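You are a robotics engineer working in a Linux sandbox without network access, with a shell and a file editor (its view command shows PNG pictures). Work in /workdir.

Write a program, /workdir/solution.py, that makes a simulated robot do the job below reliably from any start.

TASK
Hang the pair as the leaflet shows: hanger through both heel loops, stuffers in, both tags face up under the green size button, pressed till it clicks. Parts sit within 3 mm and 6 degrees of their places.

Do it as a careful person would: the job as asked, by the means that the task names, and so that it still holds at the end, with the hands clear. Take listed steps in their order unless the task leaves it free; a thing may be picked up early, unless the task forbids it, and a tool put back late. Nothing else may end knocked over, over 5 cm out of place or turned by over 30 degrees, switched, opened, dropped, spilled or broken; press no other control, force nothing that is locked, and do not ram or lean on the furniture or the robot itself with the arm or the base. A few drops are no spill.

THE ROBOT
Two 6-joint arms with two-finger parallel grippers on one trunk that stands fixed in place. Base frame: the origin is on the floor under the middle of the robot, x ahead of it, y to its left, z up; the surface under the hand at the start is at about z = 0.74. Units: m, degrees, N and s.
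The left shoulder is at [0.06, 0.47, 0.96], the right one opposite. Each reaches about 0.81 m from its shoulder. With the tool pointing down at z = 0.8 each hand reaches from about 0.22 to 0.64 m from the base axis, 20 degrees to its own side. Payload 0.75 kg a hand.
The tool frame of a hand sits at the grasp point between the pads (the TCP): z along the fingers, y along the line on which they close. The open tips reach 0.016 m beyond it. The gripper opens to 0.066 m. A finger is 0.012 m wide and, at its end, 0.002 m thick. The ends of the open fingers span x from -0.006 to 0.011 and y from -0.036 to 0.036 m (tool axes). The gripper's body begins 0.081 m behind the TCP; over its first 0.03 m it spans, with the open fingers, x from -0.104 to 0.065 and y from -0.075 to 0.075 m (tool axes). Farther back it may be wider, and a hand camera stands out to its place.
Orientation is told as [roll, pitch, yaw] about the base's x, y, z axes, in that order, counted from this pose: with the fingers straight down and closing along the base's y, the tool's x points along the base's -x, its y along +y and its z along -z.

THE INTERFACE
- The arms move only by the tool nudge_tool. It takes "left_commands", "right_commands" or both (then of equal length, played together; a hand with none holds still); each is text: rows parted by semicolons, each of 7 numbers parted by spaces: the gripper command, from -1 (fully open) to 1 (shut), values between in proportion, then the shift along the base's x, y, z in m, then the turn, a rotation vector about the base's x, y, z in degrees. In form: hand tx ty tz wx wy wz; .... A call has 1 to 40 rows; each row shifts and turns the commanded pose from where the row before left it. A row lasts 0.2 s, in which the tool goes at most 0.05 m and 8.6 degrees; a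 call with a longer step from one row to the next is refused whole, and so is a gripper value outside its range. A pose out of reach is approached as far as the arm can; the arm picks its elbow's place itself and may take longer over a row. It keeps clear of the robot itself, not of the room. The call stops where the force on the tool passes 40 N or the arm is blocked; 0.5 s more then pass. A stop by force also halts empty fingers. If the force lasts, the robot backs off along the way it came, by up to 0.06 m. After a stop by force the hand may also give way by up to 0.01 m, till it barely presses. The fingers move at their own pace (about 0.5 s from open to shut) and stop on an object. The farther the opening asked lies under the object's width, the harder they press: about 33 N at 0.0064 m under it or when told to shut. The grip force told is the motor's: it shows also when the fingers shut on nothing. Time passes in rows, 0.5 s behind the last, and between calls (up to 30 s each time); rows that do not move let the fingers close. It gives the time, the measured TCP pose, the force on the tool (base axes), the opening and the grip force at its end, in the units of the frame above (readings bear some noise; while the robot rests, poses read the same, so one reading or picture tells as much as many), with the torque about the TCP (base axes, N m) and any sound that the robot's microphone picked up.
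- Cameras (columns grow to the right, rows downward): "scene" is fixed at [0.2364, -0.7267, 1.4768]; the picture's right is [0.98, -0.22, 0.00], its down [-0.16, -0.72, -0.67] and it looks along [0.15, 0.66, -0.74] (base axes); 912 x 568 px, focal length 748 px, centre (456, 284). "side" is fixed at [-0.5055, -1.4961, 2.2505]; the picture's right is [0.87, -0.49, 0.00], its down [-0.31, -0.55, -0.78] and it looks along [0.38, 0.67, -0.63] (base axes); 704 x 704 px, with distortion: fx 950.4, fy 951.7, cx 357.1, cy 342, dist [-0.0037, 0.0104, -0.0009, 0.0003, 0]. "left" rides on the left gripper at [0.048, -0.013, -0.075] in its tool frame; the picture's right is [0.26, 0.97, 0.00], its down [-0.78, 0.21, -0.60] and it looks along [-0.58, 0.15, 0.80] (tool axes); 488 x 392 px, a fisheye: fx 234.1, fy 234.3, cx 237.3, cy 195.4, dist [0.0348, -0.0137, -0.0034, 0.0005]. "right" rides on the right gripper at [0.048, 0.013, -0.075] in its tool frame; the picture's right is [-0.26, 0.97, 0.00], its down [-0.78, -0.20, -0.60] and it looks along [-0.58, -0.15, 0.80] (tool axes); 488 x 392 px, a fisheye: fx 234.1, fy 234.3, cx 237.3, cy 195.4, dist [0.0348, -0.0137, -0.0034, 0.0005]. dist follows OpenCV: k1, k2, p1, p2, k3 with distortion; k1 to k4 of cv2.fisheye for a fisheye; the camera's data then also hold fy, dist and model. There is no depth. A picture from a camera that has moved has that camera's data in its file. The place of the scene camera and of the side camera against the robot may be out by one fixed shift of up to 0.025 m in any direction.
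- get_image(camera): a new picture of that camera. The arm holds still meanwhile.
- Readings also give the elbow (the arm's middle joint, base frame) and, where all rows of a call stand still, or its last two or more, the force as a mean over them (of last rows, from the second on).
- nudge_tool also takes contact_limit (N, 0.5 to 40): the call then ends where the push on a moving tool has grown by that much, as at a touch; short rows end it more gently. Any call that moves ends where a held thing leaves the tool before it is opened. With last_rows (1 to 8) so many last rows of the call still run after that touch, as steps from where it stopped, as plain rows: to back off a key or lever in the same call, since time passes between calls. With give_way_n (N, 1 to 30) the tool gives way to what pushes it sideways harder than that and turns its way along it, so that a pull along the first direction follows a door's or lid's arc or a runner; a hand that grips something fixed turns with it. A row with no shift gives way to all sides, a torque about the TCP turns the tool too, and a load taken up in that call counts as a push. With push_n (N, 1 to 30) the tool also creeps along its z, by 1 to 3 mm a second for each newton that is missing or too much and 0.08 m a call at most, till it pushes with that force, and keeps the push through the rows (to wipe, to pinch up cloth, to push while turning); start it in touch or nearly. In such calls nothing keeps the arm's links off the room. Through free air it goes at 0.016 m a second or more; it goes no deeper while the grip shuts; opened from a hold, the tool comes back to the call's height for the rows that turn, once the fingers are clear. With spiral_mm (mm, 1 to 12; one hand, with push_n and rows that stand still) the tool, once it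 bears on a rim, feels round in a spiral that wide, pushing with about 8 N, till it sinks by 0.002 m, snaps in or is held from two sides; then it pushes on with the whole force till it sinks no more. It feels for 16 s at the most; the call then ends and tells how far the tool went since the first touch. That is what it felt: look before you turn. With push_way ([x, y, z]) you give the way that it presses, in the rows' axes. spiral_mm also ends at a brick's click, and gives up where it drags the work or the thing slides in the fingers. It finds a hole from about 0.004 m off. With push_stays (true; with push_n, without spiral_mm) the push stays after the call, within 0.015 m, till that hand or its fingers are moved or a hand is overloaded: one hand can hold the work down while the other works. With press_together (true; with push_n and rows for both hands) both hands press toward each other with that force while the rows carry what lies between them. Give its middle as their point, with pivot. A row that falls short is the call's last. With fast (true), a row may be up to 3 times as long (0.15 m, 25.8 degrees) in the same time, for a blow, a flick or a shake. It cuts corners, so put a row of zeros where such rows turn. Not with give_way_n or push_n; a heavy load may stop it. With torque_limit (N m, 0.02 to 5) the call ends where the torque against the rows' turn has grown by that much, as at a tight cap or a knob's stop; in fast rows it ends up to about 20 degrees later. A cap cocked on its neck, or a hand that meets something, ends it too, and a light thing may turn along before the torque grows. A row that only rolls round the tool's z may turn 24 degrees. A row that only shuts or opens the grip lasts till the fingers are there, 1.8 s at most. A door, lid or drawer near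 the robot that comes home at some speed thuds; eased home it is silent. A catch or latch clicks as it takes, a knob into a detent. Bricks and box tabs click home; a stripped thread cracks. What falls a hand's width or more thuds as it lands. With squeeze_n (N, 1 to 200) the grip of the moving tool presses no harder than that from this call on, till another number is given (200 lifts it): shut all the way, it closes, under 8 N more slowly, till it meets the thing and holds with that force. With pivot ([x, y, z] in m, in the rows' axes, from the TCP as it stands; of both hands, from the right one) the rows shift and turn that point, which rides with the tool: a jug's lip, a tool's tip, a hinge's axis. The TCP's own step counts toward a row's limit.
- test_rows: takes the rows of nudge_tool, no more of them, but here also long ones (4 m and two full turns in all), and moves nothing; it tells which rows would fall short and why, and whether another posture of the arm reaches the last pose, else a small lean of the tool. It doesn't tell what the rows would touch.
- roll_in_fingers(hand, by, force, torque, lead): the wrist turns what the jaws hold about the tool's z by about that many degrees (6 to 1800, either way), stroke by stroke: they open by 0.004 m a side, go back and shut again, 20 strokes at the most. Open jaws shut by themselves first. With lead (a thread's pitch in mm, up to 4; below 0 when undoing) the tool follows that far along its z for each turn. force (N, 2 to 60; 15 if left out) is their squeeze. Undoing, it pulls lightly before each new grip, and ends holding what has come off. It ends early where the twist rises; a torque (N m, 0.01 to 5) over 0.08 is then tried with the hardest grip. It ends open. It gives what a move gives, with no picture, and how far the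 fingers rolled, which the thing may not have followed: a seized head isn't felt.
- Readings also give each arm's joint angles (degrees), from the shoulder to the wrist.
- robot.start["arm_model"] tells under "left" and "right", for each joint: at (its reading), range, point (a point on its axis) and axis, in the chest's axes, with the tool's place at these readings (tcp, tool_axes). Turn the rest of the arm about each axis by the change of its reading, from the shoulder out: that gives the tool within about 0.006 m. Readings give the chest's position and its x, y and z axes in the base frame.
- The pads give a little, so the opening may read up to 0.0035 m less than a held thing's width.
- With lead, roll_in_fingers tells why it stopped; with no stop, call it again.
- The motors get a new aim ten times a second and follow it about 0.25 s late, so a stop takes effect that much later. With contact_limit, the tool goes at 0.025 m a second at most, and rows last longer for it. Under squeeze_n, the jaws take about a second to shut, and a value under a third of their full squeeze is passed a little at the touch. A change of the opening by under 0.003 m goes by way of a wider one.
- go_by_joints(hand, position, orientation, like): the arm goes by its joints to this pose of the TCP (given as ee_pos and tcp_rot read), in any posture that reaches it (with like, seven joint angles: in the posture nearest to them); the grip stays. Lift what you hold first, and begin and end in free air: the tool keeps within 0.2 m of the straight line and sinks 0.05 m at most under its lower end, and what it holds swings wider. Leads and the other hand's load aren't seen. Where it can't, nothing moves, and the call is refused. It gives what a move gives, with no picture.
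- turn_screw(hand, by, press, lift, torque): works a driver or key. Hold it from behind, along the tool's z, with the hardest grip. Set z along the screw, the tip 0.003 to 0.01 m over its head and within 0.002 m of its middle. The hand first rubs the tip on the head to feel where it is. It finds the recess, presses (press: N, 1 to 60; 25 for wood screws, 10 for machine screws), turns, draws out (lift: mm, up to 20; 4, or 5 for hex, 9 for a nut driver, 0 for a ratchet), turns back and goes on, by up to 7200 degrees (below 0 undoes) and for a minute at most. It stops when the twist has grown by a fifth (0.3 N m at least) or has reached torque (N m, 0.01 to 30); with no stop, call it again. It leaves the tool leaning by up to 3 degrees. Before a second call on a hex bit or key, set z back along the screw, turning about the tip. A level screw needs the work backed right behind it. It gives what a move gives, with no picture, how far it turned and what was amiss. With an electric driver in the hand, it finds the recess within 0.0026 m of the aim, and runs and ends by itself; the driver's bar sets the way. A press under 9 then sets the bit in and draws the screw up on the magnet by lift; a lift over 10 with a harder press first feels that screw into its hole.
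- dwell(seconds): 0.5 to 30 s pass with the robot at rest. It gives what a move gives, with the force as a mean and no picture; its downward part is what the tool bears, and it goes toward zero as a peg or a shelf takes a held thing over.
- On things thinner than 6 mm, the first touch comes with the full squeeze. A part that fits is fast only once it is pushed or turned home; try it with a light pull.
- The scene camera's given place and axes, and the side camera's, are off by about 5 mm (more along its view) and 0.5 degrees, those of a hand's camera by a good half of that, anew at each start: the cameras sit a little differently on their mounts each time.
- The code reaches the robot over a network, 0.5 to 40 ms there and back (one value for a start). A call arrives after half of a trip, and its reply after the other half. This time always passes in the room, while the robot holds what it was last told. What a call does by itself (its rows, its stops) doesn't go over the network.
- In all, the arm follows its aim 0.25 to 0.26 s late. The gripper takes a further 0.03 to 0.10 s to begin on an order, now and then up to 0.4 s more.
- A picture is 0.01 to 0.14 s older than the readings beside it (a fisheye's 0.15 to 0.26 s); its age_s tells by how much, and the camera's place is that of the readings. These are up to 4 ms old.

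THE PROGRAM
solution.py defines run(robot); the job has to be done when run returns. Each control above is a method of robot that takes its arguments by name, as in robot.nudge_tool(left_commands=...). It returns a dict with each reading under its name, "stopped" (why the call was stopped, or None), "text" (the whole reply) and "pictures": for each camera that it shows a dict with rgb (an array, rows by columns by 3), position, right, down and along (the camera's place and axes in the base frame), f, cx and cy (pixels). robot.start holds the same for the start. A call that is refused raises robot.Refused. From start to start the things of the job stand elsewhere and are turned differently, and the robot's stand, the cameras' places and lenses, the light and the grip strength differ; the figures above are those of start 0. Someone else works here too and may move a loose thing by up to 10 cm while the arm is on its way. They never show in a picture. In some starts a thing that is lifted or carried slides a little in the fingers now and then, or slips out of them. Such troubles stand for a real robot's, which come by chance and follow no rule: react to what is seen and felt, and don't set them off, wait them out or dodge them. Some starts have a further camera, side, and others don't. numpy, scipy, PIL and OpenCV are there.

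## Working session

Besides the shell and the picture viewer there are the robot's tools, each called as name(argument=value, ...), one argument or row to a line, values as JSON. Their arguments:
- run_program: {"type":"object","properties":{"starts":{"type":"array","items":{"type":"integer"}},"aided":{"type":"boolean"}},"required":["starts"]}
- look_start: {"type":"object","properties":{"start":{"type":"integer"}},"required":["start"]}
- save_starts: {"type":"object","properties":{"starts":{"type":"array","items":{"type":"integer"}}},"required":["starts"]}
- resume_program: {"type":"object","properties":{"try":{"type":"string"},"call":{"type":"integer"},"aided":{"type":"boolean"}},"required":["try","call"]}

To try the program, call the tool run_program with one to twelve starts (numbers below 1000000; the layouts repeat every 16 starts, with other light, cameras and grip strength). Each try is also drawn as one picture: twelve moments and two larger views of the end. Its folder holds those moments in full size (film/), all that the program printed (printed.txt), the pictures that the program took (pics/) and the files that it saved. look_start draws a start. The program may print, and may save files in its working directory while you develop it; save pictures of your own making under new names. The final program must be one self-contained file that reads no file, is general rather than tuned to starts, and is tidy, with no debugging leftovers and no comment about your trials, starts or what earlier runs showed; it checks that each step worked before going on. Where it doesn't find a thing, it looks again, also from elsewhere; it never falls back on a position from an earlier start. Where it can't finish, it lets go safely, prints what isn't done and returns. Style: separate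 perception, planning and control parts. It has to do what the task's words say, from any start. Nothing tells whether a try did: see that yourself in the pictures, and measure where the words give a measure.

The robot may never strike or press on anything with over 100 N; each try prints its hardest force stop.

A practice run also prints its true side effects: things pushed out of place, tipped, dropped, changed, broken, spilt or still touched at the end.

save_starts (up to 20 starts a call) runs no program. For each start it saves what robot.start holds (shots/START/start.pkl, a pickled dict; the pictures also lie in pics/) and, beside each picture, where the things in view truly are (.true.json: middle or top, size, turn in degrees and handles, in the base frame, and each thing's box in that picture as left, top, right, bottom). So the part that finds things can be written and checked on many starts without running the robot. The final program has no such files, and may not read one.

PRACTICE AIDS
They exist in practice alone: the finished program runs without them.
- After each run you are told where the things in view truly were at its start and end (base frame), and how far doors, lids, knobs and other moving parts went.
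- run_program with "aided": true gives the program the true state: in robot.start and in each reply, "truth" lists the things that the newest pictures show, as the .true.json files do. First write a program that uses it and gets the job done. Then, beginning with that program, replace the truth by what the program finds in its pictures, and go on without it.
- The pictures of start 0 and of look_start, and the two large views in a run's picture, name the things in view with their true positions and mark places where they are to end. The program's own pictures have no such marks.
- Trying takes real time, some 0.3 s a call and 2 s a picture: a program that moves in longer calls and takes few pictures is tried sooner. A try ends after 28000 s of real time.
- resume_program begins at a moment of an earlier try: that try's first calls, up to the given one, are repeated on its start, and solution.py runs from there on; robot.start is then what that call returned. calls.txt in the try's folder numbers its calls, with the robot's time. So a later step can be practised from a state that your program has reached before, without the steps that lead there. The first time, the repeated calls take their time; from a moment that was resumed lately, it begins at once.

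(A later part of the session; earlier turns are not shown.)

```bash
cd /workdir; cat src/30_camera.py
```

```text
# ======================================================================================
# Perception: pictures and the edges of models in them
# ======================================================================================

def shade_features(rgb):
    """Log brightness (weighted down, as shading changes it) and two log colour ratios."""
    logs = np.log(np.asarray(rgb, np.float32) + 14)
    return logs @ np.float32([[0.13, 0.71, -0.41], [0.19, -0.71, -0.41], [0.07, 0.0, 0.82]])


PALETTE_FEATURES = shade_features(list(PALETTE.values()))
# Where a shadow falls on the table or on a material, that looks so much lighter against the table.
SHADING = {"green": 0.25, "lit green": 0.25, "cloth": -0.3, "purple": -0.2, "pulp": -0.2, "sole": -0.15}
LIT_OR_SHADED = np.array([PALETTE_FEATURES, PALETTE_FEATURES + [(SHADING.get(name, 0), 0, 0) for name in PALETTE]])


class Picture:
    """An image with its lens model; points are given in the camera's frame."""

    def __init__(self, data):
        self.rgb = np.ascontiguousarray(data["rgb"])
        self.smooth = cv2.GaussianBlur(self.rgb.astype(np.float32), (0, 0), 0.6)
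        self.features = shade_features(self.smooth)
        self.coarse_features = cv2.pyrDown(self.features)
        self.height, self.width = self.rgb.shape[:2]
        self.focal = np.array([data["f"], data.get("fy", data["f"])])
        self.centre = np.array([data["cx"], data["cy"]])
        self.fisheye = data.get("model") == "fisheye"
        self.dist = np.array(data.get("dist", np.zeros(5)), float)
        axes = np.array([data["right"], data["down"], data["along"]], float).T
        self.told_pose = frame(data["position"], orthonormal(axes))
        # From close by, a button's side looks as light as its top.
        self.looks = np.arange(len(MATERIAL))
        self.looks[MATERIAL["green"]] = MATERIAL["lit green" if self.fisheye else "green"]

    def _bend(self, angle):
        k, square = self.dist, angle * angle
        return 1 + square * (k[0] + square * (k[1] + square * (k[2] + square * k[3])))

    def _distort(self, plane):
        (x, y), k = plane.T, self.dist
        square = x * x + y * y
        gain = 1 + square * (k[0] + square * (k[1] + square * k[4]))
        return np.c_[x * gain + 2 * k[2] * x * y + k[3] * (square + 2 * x * x),
                     y * gain + k[2] * (square + 2 * y * y) + 2 * k[3] * x * y]

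    def project(self, points):
        if self.fisheye:
            radius = np.hypot(points[:, 0], points[:, 1]) + 1e-12
            angle = np.minimum(np.arctan2(radius, points[:, 2]), 1.5)
            plane = points[:, :2] * (angle * self._bend(angle) / radius)[:, None]
        else:
            plane = points[:, :2] / np.maximum(points[:, 2:], 1e-3)
            plane = self._distort(np.clip(plane, -1.5, 1.5))
        return plane * self.focal + self.centre

    def rays(self, pixels):
        bent = (np.asarray(pixels, float) - self.centre) / self.focal
        if self.fisheye:
            radius = np.hypot(bent[:, 0], bent[:, 1]) + 1e-12
            angle = radius
            for _ in range(4):
                angle = radius / self._bend(angle)
            return np.c_[bent * (np.sin(angle) / radius)[:, None], np.cos(angle)]
        plane = bent
        for _ in range(3):
            plane = plane + bent - self._distort(plane)
        return unit(np.c_[plane, np.ones(len(plane))])

    def shows(self, pixels, margin=4):
        inside = np.all((pixels > margin) & (pixels < (self.width - margin, self.height - margin)), 1)
        if self.fisheye:
            inside &= np.linalg.norm(pixels - self.centre, axis=1) < 1.03 * self.focal[0] - margin
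        return inside

    def colours(self, pixels):
        """Colours at a 2-D array of pixel places."""
        return cv2.remap(self.smooth, np.float32(pixels), None, cv2.INTER_LINEAR,
                         borderMode=cv2.BORDER_REPLICATE)


def cast(rays, bodies, ground):
    """Depth and material that rays from the camera meet.  Bodies are (mesh, pose) in the
    camera's frame, ground is the pose of the table's plane."""
    slope = rays @ ground[:3, 2]
    depth = np.where(slope < -0.05, (ground[:3, 3] @ ground[:3, 2]) / np.minimum(slope, -0.05), 9.0)
    material = np.where(depth < 9.0, MATERIAL["table"], MATERIAL["unknown"])
    for mesh, pose in bodies:
        centre = apply(pose, mesh.centre)
        near = np.flatnonzero(centre @ centre - np.maximum(rays @ centre, 0) ** 2 < mesh.radius ** 2)
        eye = inverse(pose)[:3, 3]
        heights = mesh.normals @ eye - mesh.offsets
        front = np.flatnonzero(heights > 1e-7)
        if not len(near) or not len(front):
            continue
        corners = (mesh.vertices - eye)[mesh.faces[front]]
        walls = np.float32(unit(np.cross(np.roll(corners, -1, axis=1), corners)).transpose(1, 2, 0))
        for chunk in np.array_split(near, 1 + len(near) * len(front) // 60000):
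            local = np.float32(rays[chunk] @ pose[:3, :3])
            inside = np.minimum(np.minimum(local @ walls[0], local @ walls[1]), local @ walls[2])
            ray, face = np.divmod(np.flatnonzero(inside > -1e-7), len(front))
            face = front[face]
            reach = heights[face] / np.maximum(-np.sum(local[ray] * mesh.normals[face], 1), 1e-9)
            order = np.argsort(-reach)
            ray, face, reach = chunk[ray[order]], face[order], reach[order]
            closer = reach < depth[ray]
            depth[ray[closer]] = reach[closer]
            material[ray[closer]] = mesh.materials[face[closer]]
    return depth, material


class Outline:
    """Points along the edges of one body that should show as a change of material."""

    def __init__(self, view, mesh, pose, spacing=2.0, most=260):
        picture, bodies = view.picture, view.bodies + [(mesh, pose)]
        front = mesh.normals @ inverse(pose)[:3, 3] > mesh.offsets
        one, other = front[mesh.edge_faces.T]
        edges = mesh.edges[(one != other) | (mesh.marked & one)]
        ends = apply(pose, mesh.vertices)[edges]
        lengths = np.linalg.norm(np.diff(unit(ends), axis=1)[:, 0], axis=1) * picture.focal[0]
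        run = np.cumsum(lengths)
        marks = np.arange(0.3, run[-1], max(spacing, run[-1] / (4 * most)))
        index = np.searchsorted(run, marks)
        share = (1 - (run[index] - marks) / lengths[index])[:, None]
        points = ends[index, 0] * (1 - share) + ends[index, 1] * share
        pixels = picture.project(points)
        keep = np.flatnonzero(picture.shows(pixels))
        along = unit(ends[index, 1] - ends[index, 0])
        normals = unit(picture.project(points + 1e-4 * along) - pixels) @ [[0, 1], [-1, 0]]
        depth, _ = cast(unit(points[keep]), bodies, view.ground)
        keep = keep[depth > np.linalg.norm(points[keep], axis=1) - 0.7 * MM]
        sides = np.vstack([pixels[keep] - 1.3 * normals[keep], pixels[keep] + 1.3 * normals[keep]])
        pairs = view.materials(picture.rays(sides), bodies).reshape(2, -1).T
        useful = np.flatnonzero((pairs[:, 0] != pairs[:, 1]) & np.all(pairs != MATERIAL["unknown"], 1))
        if len(useful) > most:
            useful = useful[np.linspace(0, len(useful) - 1, most).astype(int)]
        keep = keep[useful]
        self.picture, self.pairs = picture, pairs[useful]
        self.points = apply(inverse(pose), points[keep])
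        self.pixels, self.normals = pixels[keep], normals[keep]
        self.offsets = self.strengths = None

    def __len__(self):
        return len(self.points)

    def scan(self, reach):
        """Finds, across each edge, how well every place matches the expected contrast."""
        steps = np.arange(-reach - 2, reach + 3)
        lines = self.pixels[:, None] + steps[:, None] * self.normals[:, None]
        along = 0.8 * (self.normals @ [[0, 1], [-1, 0]])[:, None]
        colours = (self.picture.colours(lines - along) + self.picture.colours(lines + along)) / 2
        features = shade_features(colours)
        change = features[:, 2:] - features[:, :-2]
        expected = (LIT_OR_SHADED[:, self.pairs[:, 1]] - LIT_OR_SHADED[:, self.pairs[:, 0]])[:, :, None]
        match = np.maximum(np.sum(change * unit(expected), axis=3), 0)
        agreement = match / (np.linalg.norm(change, axis=2) + 1e-6)
        quality = np.max(agreement ** 2 * np.tanh(match / (0.03 + 0.25 * np.linalg.norm(expected, axis=3))), axis=0)
        slope = np.linalg.norm(colours[:, 2:] - colours[:, :-2], axis=2)
        before, peak, after = slope[:, :-2], slope[:, 1:-1], slope[:, 2:]
        crest = (peak >= before) & (peak > after)
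        self.offsets = steps[2:-2] + np.where(
            crest, 0.5 * (after - before) / np.maximum(2 * peak - before - after, 1e-6), 0)
        self.strengths = quality[:, 1:-1] * crest
        return self

    def moved(self, pose):
        """How far each point has gone across its edge with the body at this pose."""
        return np.sum((self.picture.project(apply(pose, self.points)) - self.pixels) * self.normals, 1)

    def matches(self, pose, width):
        """Misfit in pixels of each point to its likeliest edge, and the weight of that."""
        gaps = self.offsets - self.moved(pose)[:, None]
        weights = self.strengths * np.exp(-0.5 * (gaps / width) ** 2)
        best = np.argmax(weights, axis=1)[:, None]
        return np.take_along_axis(gaps, best, 1)[:, 0], np.take_along_axis(weights, best, 1)[:, 0]

    def gradient(self, pose):
        """Pixels across each edge for a twist of the body in its own frame."""
        points = apply(pose, self.points)
        base = self.picture.project(points)
        across = np.array([np.sum((self.picture.project(points + 1e-5 * axis) - base) * self.normals, 1)
                           for axis in pose[:3, :3].T]).T / 1e-5
        return np.c_[across, np.cross(self.points, across)]

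    def shift_scores(self, reach, coarse=1):
        """Mean edge match of the outline for every shift up to reach steps of coarse pixels."""
        features = self.picture.coarse_features if coarse > 1 else self.picture.features
        size = (2 * reach + 1, 2 * reach + 1)
        total = np.zeros(size, np.float32)
        chosen = np.linspace(0, len(self) - 1, min(len(self), 110)).astype(int)
        for pixel, normal, pair in zip(self.pixels[chosen] / coarse, self.normals[chosen], self.pairs[chosen]):
            a, b = (cv2.getRectSubPix(features, size, tuple(map(float, pixel + s * normal)))
                    for s in (-1.3, 1.3))
            expected = PALETTE_FEATURES[pair[1]] - PALETTE_FEATURES[pair[0]]
            contrast = math.sqrt(expected @ expected)
            change = b - a
            match = np.maximum(change.reshape(-1, 3) @ (expected / contrast), 0).reshape(size)
            agreement = match * match / (np.einsum("ijk,ijk->ij", change, change) + 1e-9)
            total += agreement * np.tanh(match / (0.04 + 0.3 * contrast))
        return total / len(chosen)


GOOD_MATCH, SURE_MATCH = 0.27, 0.45


@dataclass
class View:
    """A picture and what is expected in it, in the camera's frame.  If given, `is_plain` tells of
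    points in the table's plane whether bare table shows there."""
    picture: Picture
    ground: np.ndarray
    bodies: list
    is_plain: object = None

    def materials(self, rays, bodies):
        depth, materials = cast(rays, bodies, self.ground)
        if self.is_plain:
            materials[(materials == MATERIAL["table"]) & ~self.is_plain(rays * depth[:, None])] = MATERIAL["unknown"]
        return self.picture.looks[materials]

    def outline(self, mesh, pose):
        return Outline(self, mesh, pose)


class EdgeFit:
    """The pose of a mesh that best matches a picture, given the covariance `spread` of a guess.

    `information` and `pull` are the picture's evidence on the twist from the guess, `score` is
    the mean match of the `count` visible edge points, `surprise` the twist's squared distance."""

    FEWEST = 14

    def __init__(self, view, mesh, guess, spread, roughness, start=np.zeros(6)):
        self.view, self.mesh, self.guess, self.spread = view, mesh, guess, spread
        self.twist, self.score, self.surprise = start, 0.0, 0.0
        self.information, self.pull = np.zeros((6, 6)), np.zeros(6)
        self.pixel = np.linalg.norm(apply(guess, mesh.centre)) / view.picture.focal[0]
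        self.slack = roughness / self.pixel
        self.outline = view.outline(mesh, self.pose)
        self.width, self.other_starts = 1.0, []

    @property
    def pose(self):
        return self.guess @ frame(self.twist[:3], rot(self.twist[3:]))

    @property
    def count(self):
        return len(self.outline)

    @property
    def merit(self):
        """The score, less what few points may score by chance."""
        return self.score - 0.6 / math.sqrt(self.count + 1)

    def _blurs(self, spread):
        """The main twists of a covariance, and how many pixels the edges move with each."""
        values, vectors = np.linalg.eigh(spread)
        root = vectors * np.sqrt(np.maximum(values, 0))
        _, pixels, ways = np.linalg.svd(self.outline.gradient(self.pose) @ root, full_matrices=False)
        return ways @ root.T, pixels / math.sqrt(self.count)

    def search(self):
        """Slides the outline over the picture to where it matches best, and notes from where
        else to start for the twists that no sliding makes up for."""
        if self.count < self.FEWEST:
            return self
        self.width = np.linalg.norm(self._blurs(self.spread)[1])
        if self.width < 1.5:
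            return self
        middle = self.outline.points.mean(axis=0)
        pixels = self.view.picture.project(apply(self.pose, middle + 1e-5 * np.eye(4, 3, -1)))
        slope = (pixels[1:] - pixels[0]).T / 1e-5 @ lever(middle)[:3]
        scatter = slope @ self.spread @ slope.T + np.eye(2)
        gain = self.spread @ slope.T @ np.linalg.inv(scatter)
        twists, blurs = self._blurs(self.spread - gain @ slope @ self.spread)
        self.width = np.linalg.norm(blurs)
        self.other_starts = [times * twist for times in (1.2, -1.2, 2.4, -2.4)
                             for twist, blur in zip(twists[:2], blurs) if abs(times) * blur > 3.5]
        reach = 3 * math.sqrt(np.linalg.eigvalsh(scatter)[1])
        coarse = 2 if reach > 14 and self.mesh.radius / self.pixel > 28 else 1
        reach = int(min(reach / coarse + 1, 45))
        scores = cv2.GaussianBlur(self.outline.shift_scores(reach, coarse), (0, 0),
                                  float(np.clip(0.4 * self.width / coarse, 0.5, 2.0)))
        shifts = coarse * (np.argwhere(np.ones_like(scores))[:, ::-1] - reach)
        merit = scores.ravel() * np.exp(-0.02 * np.sum((shifts @ np.linalg.inv(scatter)) * shifts, axis=1))
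        self.twist, self.score = self.twist + gain @ shifts[np.argmax(merit)], merit.max()
        return self

    def refine(self):
        """Draws the edges onto those of the picture, with an ever narrower window."""
        narrowest = max(1.0, self.slack)
        width = float(np.clip(1.3 * self.width, 1.6 * narrowest, 8.0))
        while self.count >= self.FEWEST:
            if np.abs(self.outline.moved(self.pose)).mean() > 1.5:
                self.outline = self.view.outline(self.mesh, self.pose)
                if self.count < self.FEWEST:
                    break
            self.outline.scan(int(2 * width + 3))
            for _ in range(2):
                self._step(width)
            if width == narrowest:
                self.score = self.outline.matches(self.pose, width)[1].mean()
                self.surprise = self.twist @ np.linalg.solve(self.spread, self.twist)
                return self
            width = max(narrowest, width / 1.5)
        self.score = 0.0
        return self

    def _step(self, width):
        """One Gauss-Newton step.  Each kind of edge may be biased, as blur and glare shift it."""
        gaps, weights = self.outline.matches(self.pose, width)
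        gradient = self.outline.gradient(self.pose)
        low, high = self.outline.pairs.T
        kinds = np.minimum(low, high) * len(MATERIAL) + np.maximum(low, high)
        biases = (kinds[:, None] == np.unique(kinds)) * np.sign(high - low)[:, None]
        columns = np.c_[gradient, biases * math.hypot(0.25, 0.5 * self.slack)]
        weighted = columns.T * (weights / (0.8 * width) ** 2)
        normal, pull = weighted @ columns, weighted @ (gaps + gradient @ self.twist)
        hidden = normal[:6, 6:] @ np.linalg.inv(normal[6:, 6:] + np.eye(len(pull) - 6))
        self.information = normal[:6, :6] - hidden @ normal[6:, :6]
        self.pull = pull[:6] - hidden @ pull[6:]
        self.twist = self.spread @ np.linalg.solve(np.eye(6) + self.information @ self.spread, self.pull)


def best_fit(view, mesh, guess, spread, roughness):
    """Fits from further starts until one fit is sure."""
    best = EdgeFit(view, mesh, guess, spread, roughness).search().refine()
    for start in list(best.other_starts):
        if best.merit > SURE_MATCH:
            break
        fit = EdgeFit(view, mesh, guess, spread, roughness, start).search().refine()
        best = max(best, fit, key=lambda one: one.merit - 0.003 * one.surprise)
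    return best
```

```bash
cd /workdir; cat src/25_parts.py; cat runs/037_start1045/printed.txt | tail -30; ls runs/037_start1045
```

```text
# ======================================================================================
# Models: the parts (millimetres)
# ======================================================================================

def finger_mesh(side, material, grow=0.0):
    """One finger in the tool frame, with its tip at y = 0."""
    sections = [(15.0, -1.4, 8.7, 0.0, 1.4), (-38.3, -20.7, 19.2, 5.4, 24.8),
                (-46.1, -23.5, 26.2, 6.2, 26.3), (-50.2, -25.0, 27.5, 6.6, 26.3),
                (-58.6, -28.1, 24.0, 7.4, 26.3)]
    rings = [level([(back - grow, side * (inner - grow)), (front + grow, side * (inner - grow)),
                    (front + grow, side * (outer + grow)), (back - grow, side * (outer + grow))], z)
             for z, back, front, inner, outer in sections]
    rings[0][:, 2] += grow
    return Mesh([loft(rings, material), box(-24, 26, side * 3, side * 26, -90, -53, "unknown")])


def hand_mesh():
    """The gripper's rail, its rear housing, the camera and the wrist, in the tool frame."""
    return Mesh([box(-36, 26, -76, 76, -108, -81, "unknown"), box(-116, -36, -28, 28, -140, -90, "unknown"),
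                 box(26, 66, -25, 25, -102, -72, "unknown"), box(-45, 38, -38, 38, -235, -104, "unknown")])


def jig_mesh():
    """Origin on the table under the middle of the pins, x toward the shoes."""
    base = [(-92, -60), (-2.4, -60), (-2.4, 60), (-92, 60)]
    lofts = [loft([level(base, 0), level(base, 5.3)], ["unknown", "table", "metal"]),
             box(-71.6, -12.6, -19.4, 19.4, 5.3, 62, "blue"),
             box(-82, 6.7, -24, 24, 62, 70, "white")]
    for side in (-1, 1):
        lofts += [box(-41, -15.3, side * 24.2, side * 50, 62, 74, "white"),
                  turned(0, side * 13, [(2.6, 70.01), (2.6, 78), (1.2, 81)], "steel", 10)]
    return Mesh(lofts)


def hanger_mesh():
    """Origin under the plate between its holes, x toward the bar."""
    plate = np.array([(17, 0), (17, 13), (17, 22.1), (8, 22.1), (3, 22.1), (-6, 22.1), (-9.3, 17.4),
                      (-12.7, 12.8), (-16, 8.1), (-16, 0), (-3.5, 0), (3.5, 0)])
    hole = np.roll(oval(0, 13, 3.15, size=12), 1, axis=0)
    hook = [(-56 - 13 * math.sin(a), 13 * math.cos(a) - 13) for a in np.linspace(0, math.pi, 9)]
    lofts = [prism(mirrored([(-16, 8.1), (-38, 8.1), (-44, 2.5)]), 0, 4, "black"),
             tube([(18, -60, 2), (18, 60, 2)], 1.9, "black"),
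             tube(level([(-43, 0)] + hook + [(-50.2, -26)], 2), 1.9, "black", size=6),
             turned(-28.1, 0, [(3.4, 4), (3.4, 14.4), (1.6, 18)], "black", 10)]
    for side in (-1, 1):
        lofts += [pierced(plate * (1, side), hole * (1, side), 0, 4, "black"),
                  turned(18, side * 60, [(1.9, 0.7), (1.9, 6.2)], "black", 8)]
    return Mesh(lofts)


def tag_mesh(material):
    """Origin under the hole, the tail toward -x."""
    outline = mirrored([(9.2, 4), (9.2, 17.8), (7, 20), (0, 20), (-12, 20), (-46.7, 20), (-48.9, 17.8)])
    lofts = [pierced(outline, oval(0, 0, 4.3, size=14), 0, 1, material)]
    if material == "kraft":
        lofts.append(prism(oval(-24.8, 0, 13.3, size=20), 1, 1.05, "print"))
    else:
        lofts.append(box(-31, -21, -13.5, 13.5, 1, 1.05, "steel"))
    return Mesh(lofts)


def rest_mesh():
    """The board with the pedestals of the tags and the hanger."""
    return Mesh([box(-39.8, 39.8, -130, 130, 0, 7.7, "wood"), box(-20, 20, -45, -25, 7.7, 22, "wood"),
                 box(-20, 20, -110, -90, 7.7, 22, "wood"), box(-36, 30, 57, 73, 7.7, 22, "wood")])


def button_mesh(side, top):
    """Origin under the middle, where the hole is."""
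    return Mesh([turned(0, 0, [(3.4, 0), (9.3, 0), (9.3, 15.4), (8.5, 16)], ["bore", top, side, top, top])])


def stuffer_mesh():
    """Origin under the middle, x along the longer width."""
    profile = [(3.5, 0), (0, 4.2), (0, 57), (1.3, 61.3), (4.9, 64)]
    return Mesh([loft([level(oval(0, 0, 19.8 - inset, 15.4 - inset, 2.38, 20), z)
                       for inset, z in profile], "pulp")])


# The left shoe's skin: rings from the sole up over the collar and down to the insole.  A row
# holds a ring's Fourier terms: x in cos 0..3, sin 1..2; y in sin 1..4, cos 0..2; z in cos 0..4.
SHOE_X = [(88.5, 83.1, 1.4, -1.5, -0.5, -0.3), (86.7, 84.0, 1.7, 1.0, -1.3, -0.1),
          (88.3, 82.4, -0.2, 0.3, -0.6, 0.1), (86.2, 77.9, -0.3, 2.1, -1.1, 0.3),
          (69.3, 67.1, 2.4, -1.7, -0.5, 0.3), (57.2, 48.0, -1.1, 0.6, 0.4, -0.1),
          (47.2, 38.0, 0.6, -2.0, 0.0, -0.4), (44.4, 37.1, -0.8, -1.6, -0.9, -0.3),
          (42.7, 34.4, 0.8, -1.1, 0.2, -0.2), (44.9, 30.0, 2.3, 0.9, 0.1, 0.3),
          (48.0, 31.5, 0.0, -1.5, 0.0, 0.0)]
SHOE_Y = [(32.7, 6.1, 5.7, -1.6, -1.0, 0.7, 0.8), (38.3, 2.5, 7.1, -1.7, 0.2, -0.4, -1.2),
          (36.1, 2.0, 6.6, -2.2, 0.3, -0.6, -1.1), (34.9, 1.1, 5.0, -2.9, 0.0, -0.3, -1.6),
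          (34.1, 3.5, 5.7, 1.0, 0.3, 0.2, -1.1), (29.8, 2.1, 7.9, 0.8, 0.1, -0.1, -0.2),
          (28.1, -0.7, 0.8, -0.6, 0.2, 0.2, 0.2), (28.5, 0.5, 1.1, 0.2, -0.1, 0.3, -0.1),
          (23.3, 1.4, 1.1, 0.2, -0.1, -0.2, 0.3), (21.2, 0.9, 2.2, 0.4, -0.3, 0.0, -0.2),
          (21.6, 0.0, 2.4, 0.0, 0.0, 0.0, 0.0)]
SHOE_Z = [(3.2, 4.6, 1.6, 0.2, 0.2), (5.7, 2.3, 2.9, 1.8, 1.0), (19.5, -2.5, 3.1, 1.2, 0.1),
          (30.2, -3.0, 7.8, -2.8, -2.7), (39.4, 2.1, 3.7, 0.0, 0.4), (60.8, -1.6, -2.0, -2.4, 0.8),
          (66.6, 5.0, 7.2, -1.3, -2.0), (68.5, 6.9, 9.5, 1.0, -1.7), (73.7, 3.7, 7.1, 1.4, -1.3),
          (69.6, 4.3, 8.1, 0.9, -0.7), (20.0, 0.0, 0.0, 0.0, 0.0)]
SHOE_LOOP = [(4.9, 43.6), (4.1, 60.6), (-3.5, 67.6), (-6.4, 70.4), (-7.1, 77.0), (-2.6, 82.2),
             (3.4, 81.6), (6.6, 77.4), (7.7, 69.6), (8.4, 58.1)]
SHOE_STRAP = [(93.0, -30.5, 35.2), (92.6, -30.6, 60.3), (93.7, -18.1, 73.2), (96.6, 0.9, 75.1),
              (94.2, 20.6, 71.5), (91.6, 32.2, 59.2), (91.9, 34.9, 37.1)]
HEEL_LOOP = 72 * MM * UP


def shoe_mesh(side):
    """Origin on the table under the heel loop, x toward the toe; side is 1 for the left shoe."""
    size = 28
    angles = np.outer(np.arange(5), np.arange(size)) * 2 * math.pi / size
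    cos, sin = np.cos(angles), np.sin(angles)
    rings = np.stack([SHOE_X @ np.r_[cos[:4], sin[1:3]], side * (SHOE_Y @ np.r_[sin[1:], cos[:3]]),
                      SHOE_Z @ cos], axis=-1)

    def heel(width, rear, front, border=1):
        return [rear if k < width else "unknown" if k < width + border else front
                for k in np.abs(np.arange(size) + 0.5 - size / 2)]

    collar = heel(10, "purple", "cloth")
    skin = loft(rings, ["unknown", "sole", "sole", heel(4, "purple", "cloth", 3), "cloth", "cloth", "cloth",
                        collar, collar, collar, heel(10, "lining", "unknown"), "lining"])
    path = np.array(SHOE_LOOP)
    out = unit(np.gradient(path, axis=0)) @ [[0, 0.5], [-0.5, 0]]
    loop = loft([[(a[0], -4.8, a[1]), (a[0], 4.8, a[1]), (b[0], 4.8, b[1]), (b[0], -4.8, b[1])]
                 for a, b in zip(path + out, path - out)], "cloth")
    path = np.array(SHOE_STRAP) * (1, side, 1)
    out = unit((path - (0, 0, 30)) * (0, 1, 1))
    half = 9 * ((1, 0, 0) - 0.38 * out * np.maximum(out[:, 2:], 0.3))
    strap = loft(np.stack([path - half, path + half, path + half - 5 * out, path - half - 5 * out], 1), "cloth")
    return Mesh([skin, loop, strap])


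@dataclass(eq=False)
class Kind:
    """A sort of thing: its shape, the materials to look for, the turn after which it looks the
    same, how far the shape may be off the real one, how high its axis is if it lies on its side, and
    how much less well than others it stands out from the table."""
    name: str
    mesh: Mesh
    colours: tuple
    period: float = 2 * math.pi
    roughness: float = 0.25 * MM
    lying_height: float = 0.0
    faintness: float = 0.0
    skin: np.ndarray = field(init=False)
    hull: np.ndarray = field(init=False)

    def __post_init__(self):
        self.skin = self.mesh.surface(1.5 * MM)
        self.hull = self.mesh.surface(max(4 * MM, self.mesh.radius / 12))

    def wears(self, labels):
        """Which of these materials are its colours."""
        return np.isin(labels, [MATERIAL[colour] for colour in self.colours])

    def stances(self):
        """The poses in which it rests on a level surface, each with the turn that leaves its outline alike."""
        lying = frame(self.lying_height * UP, rot_x(math.pi / 2)), math.pi
        return [(np.eye(4), self.period)] + [lying] * (self.lying_height > 0)

    def reversal(self):
        """The half turn about its middle that swaps its head and its foot."""
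        return frame(2 * self.mesh.centre[2] * UP, rot_y(math.pi))


ROUND = 1e-6
JIG = Kind("jig", jig_mesh(), ("blue", "white", "metal"), roughness=0.35 * MM)
REST = Kind("rest", rest_mesh(), ("wood", "kraft"), roughness=0.5 * MM)
HANGER = Kind("hanger", hanger_mesh(), ("black",))
KRAFT_TAG = Kind("kraft tag", tag_mesh("kraft"), ("kraft",))
BARCODE_TAG = Kind("barcode tag", tag_mesh("white"), ("white",))
LEFT_SHOE, RIGHT_SHOE = (Kind(name, shoe_mesh(side), ("cloth", "purple", "lining"), roughness=0.5 * MM, faintness=0.08)
                         for name, side in (("left shoe", 1), ("right shoe", -1)))
STUFFER = Kind("stuffer", stuffer_mesh(), ("pulp",), period=math.pi, lying_height=15.4 * MM)
BUTTON = Kind("green button", button_mesh("green", "lit green"), ("green", "lit green"), period=ROUND,
              lying_height=9.3 * MM, faintness=0.11)
OTHER_BUTTONS = [Kind(colour + " button", button_mesh(colour, colour), (colour,), period=ROUND)
                 for colour in ("yellow", "red")]
SHOES, TAGS = (LEFT_SHOE, RIGHT_SHOE), (KRAFT_TAG, BARCODE_TAG)

FINGERS = [finger_mesh(side, "black") for side in (-1, 1)]
FINGER_MASKS = [finger_mesh(side, "unknown", grow=0.5) for side in (-1, 1)]
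HAND = hand_mesh()
# The rail of the fingers, which covers the foot of the hand camera's picture.
RAIL_MASK = Mesh([box(-40, -34, -300, 300, -110, -56.5, "unknown")])

# The robot's own deck, which overhangs the table.
DECK_EDGE, DECK_TOP = 0.18, 0.835
DECK = Mesh([box(-200, DECK_EDGE / MM, -600, 600, 785, DECK_TOP / MM, "unknown")])


def place(x, y, z, yaw=0):
    """A level pose given in millimetres and degrees."""
    return flat(x * MM, y * MM, z * MM, yaw * DEG)


# Where the rest offers its parts.
ON_REST = {HANGER: place(17.1, 65, 22), KRAFT_TAG: place(20, -35.3, 22), BARCODE_TAG: place(20, -100.3, 22)}


Not done: stuffer, stuffer, kraft tag, barcode tag, green button
calls.txt
film
film.png
log.txt
pics
printed.txt
solution.py
st
```

```bash
cd /workdir; cat src/40_belief.py | sed -n 1,400p
```

```text
# ======================================================================================
# Perception: one Gaussian estimate of arms, cameras and things
# ======================================================================================

def sigmas(shift, turn):
    """Six standard deviations from millimetres and degrees, each one number or three."""
    return np.r_[np.broadcast_to(shift, 3) * MM, np.broadcast_to(turn, 3) * DEG]


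def carry(pose):
    """Maps the twist of a frame, in its own axes, to that of a frame fixed to it at this pose."""
    return np.kron(np.eye(2), pose[:3, :3].T) @ lever(pose[:3, 3])


def spread_about(pivot, sigma):
    """The covariance of a frame's twist, from deviations about a pivot pose given in that frame."""
    matrix = carry(inverse(pivot))
    return matrix @ np.diag(np.square(sigma)) @ matrix.T


class Belief:
    """An error-state Kalman filter over frames; each frame owns six of its slots."""

    def __init__(self):
        self.frames = []
        self.covariance = np.zeros((0, 0))

    def add(self, item, sigma):
        size = len(self.covariance)
        self.covariance = np.pad(self.covariance, (0, 6))
        self.covariance[size:, size:] = np.diag(np.square(sigma))
        self.frames.append(item)
        return slice(size, size + 6)

    def spread(self, rows):
        return rows @ self.covariance @ rows.T

    def observe(self, rows, information, pull, noise):
        """Takes in evidence on the twist rows @ error, which is itself off by the noise."""
        cross = self.covariance @ rows.T
        gain = cross @ np.linalg.inv(np.eye(len(rows)) + information @ (rows @ cross + noise))
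        self.covariance = self.covariance - gain @ information @ cross.T
        self.covariance = (self.covariance + self.covariance.T) / 2
        error = gain @ pull
        for item in self.frames:
            item.correct(error[item.slots])

    def fade(self, slots, keep, sigma):
        """Scales what is known of some slots by keep and adds fresh noise."""
        keep = np.broadcast_to(keep, 6)
        self.covariance[slots] *= keep[:, None]
        self.covariance[:, slots] *= keep
        self.covariance[slots, slots] += np.diag(np.square(sigma))


class Frame:
    """A pose relative to a parent (None for the room), with its error in its own axes."""

    def __init__(self, belief, local, sigma, parent=None):
        self.belief, self.local, self.parent = belief, local, parent
        self.slots = belief.add(self, sigma)

    @property
    def pose(self):
        return self.local if self.parent is None else self.parent.pose @ self.local

    def correct(self, error):
        self.local = self.local @ frame(error[:3], rot(error[3:]))

    def rows(self):
        """The frame's twist for each slot of the belief."""
        rows = np.zeros((6, len(self.belief.covariance)))
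        rows[:, self.slots] = np.eye(6)
        return rows if self.parent is None else rows + carry(self.local) @ self.parent.rows()

    def rows_from(self, other):
        """The same for its twist against another frame."""
        if other is None:
            return self.rows()
        return self.rows() - carry(inverse(other.pose) @ self.pose) @ other.rows()

    def loosen(self, spread):
        self.belief.covariance[self.slots, self.slots] += spread

    def reset(self, local, sigma, parent=None):
        self.local, self.parent = local, parent
        self.belief.fade(self.slots, 0.0, sigma)

    def attach(self, parent):
        """From now on the frame moves with this parent."""
        change = np.eye(len(self.belief.covariance))
        change[self.slots] = self.rows_from(parent)
        self.belief.covariance = self.belief.spread(change)
        self.local = self.pose if parent is None else inverse(parent.pose) @ self.pose
        self.parent = parent


class Joints(Frame):
    """The tool's pose by the joint readings and the estimated offsets of the joints."""

    def __init__(self, belief, linkage, readings):
        super().__init__(belief, None, np.array([1.0, 1.2, 1.5, 3.0, 3.0, 3.0]) * DEG)
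        self.linkage, self.readings, self.offsets = linkage, readings, np.zeros(6)

    @property
    def pose(self):
        return self.linkage.forward(self.readings + self.offsets)

    def correct(self, error):
        self.offsets = self.offsets + error

    def rows(self):
        rows = np.zeros((6, len(self.belief.covariance)))
        rows[:, self.slots] = (np.kron(np.eye(2), self.pose[:3, :3].T)
                               @ self.linkage.jacobian(self.readings + self.offsets))
        return rows


class Tool(Frame):
    """A hand's true pose: that of its joints, and a small error that changes with the posture."""

    SIGMA = sigmas(1.6, 0.45)

    def __init__(self, belief, hand, reply):
        self.hand, self.linkage = hand, Linkage(hand)
        self.joints = Joints(belief, self.linkage, self.linkage.solve(read_pose(reply, hand)))
        super().__init__(belief, np.eye(4), self.SIGMA, self.joints)
        self.gap = reply[hand + "_finger_gap"]
        self.camera = Frame(belief, camera_mount(hand), sigmas(3.0, 0.25), self)
        self.finger_looks = self.finger_fits = 0

    def read(self, pose):
        """Takes a new reading of the tool's pose."""
        readings = self.linkage.solve(pose)
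        keep = math.exp(-np.linalg.norm(readings - self.joints.readings) / (60 * DEG))
        self.joints.readings = readings
        self.local = frame(keep * self.local[:3, 3], rot(keep * rotvec(self.local[:3, :3])))
        self.belief.fade(self.slots, keep, self.SIGMA * math.sqrt(1 - keep * keep))

    def readings_for(self, poses):
        """What the joints will read when the tool truly is at these poses."""
        return self.linkage.solve(poses @ inverse(self.local)) - self.joints.offsets

    def pose_at(self, readings):
        return self.linkage.forward(readings + self.joints.offsets) @ self.local

    def fingers(self, meshes):
        """The fingers as bodies in the tool frame."""
        return [(mesh, frame((0, side * self.gap / 2, 0))) for mesh, side in zip(meshes, (-1, 1))]


class Thing(Frame):
    """A part in the room.  It is `found` while the pictures bear its pose out; once lost, it is
    first looked for at its `leads`, each a parent and a pose on it, and then `sought` all over.
    After a fall it `may_be_reversed`, head for foot.  A shoe's `leftness` is the evidence on its side."""

    def __init__(self, belief, kind):
        super().__init__(belief, np.eye(4), np.zeros(6))
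        self.kind, self.found, self.leftness = kind, False, 0.0
        self.leads, self.sought, self.may_be_reversed = [], False, False

    @property
    def name(self):
        return self.kind.name

    @property
    def held(self):
        return isinstance(self.parent, Tool)

    @property
    def has_toppled(self):
        return tilt_of(self.pose) > 55 * DEG

    @property
    def middle(self):
        return apply(self.pose, self.kind.mesh.centre)

    def leeway(self):
        """The covariance of what may happen to it between two looks: a slide or a push."""
        if self.held:
            return spread_about(inverse(self.local) @ frame(FINGERTIP), sigmas((3, 0.8, 3), (2, 5, 2)))
        return self.level_spread(sigmas((5, 5, 0.5), (0.8, 0.8, 6)))

    def level_spread(self, sigma):
        """The covariance of deviations that are told about its middle in the room's axes."""
        return spread_about(frame(self.kind.mesh.centre, self.pose[:3, :3].T), sigma)

    def jolted(self):
        """Leads for a thing that may have been jolted: in its place, higher up, or tipped some way."""
        middle = frame(self.kind.mesh.centre)
        tips = [middle @ frame((0, 0, 0), rot(18 * DEG * np.array(axis))) @ inverse(middle)
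                for axis in ((0, 0, 0), (1, 0, 0), (-1, 0, 0), (0, 1, 0), (0, -1, 0))]
        return [(self.parent, self.local)] + [(self.parent, raised(self.local @ tip, 8 * MM)) for tip in tips]

    def settle(self, parent, stance):
        """The thing has been let go, and lies on its parent as high and as tilted as the stance.
        A stuffer may rock sideways in its shoe."""
        self.attach(parent)
        self.local = settled(self.local, stance @ flat(0, 0, 0, yaw_of(inverse(stance) @ self.local)))
        self.loosen(self.level_spread(sigmas((0.7, 0.7, 0.3), (0.5, 0.5, 1))))
        if self.kind is STUFFER and parent:
            self.loosen(np.diag(sigmas(0, (1.8, 0, 0)) ** 2))
```

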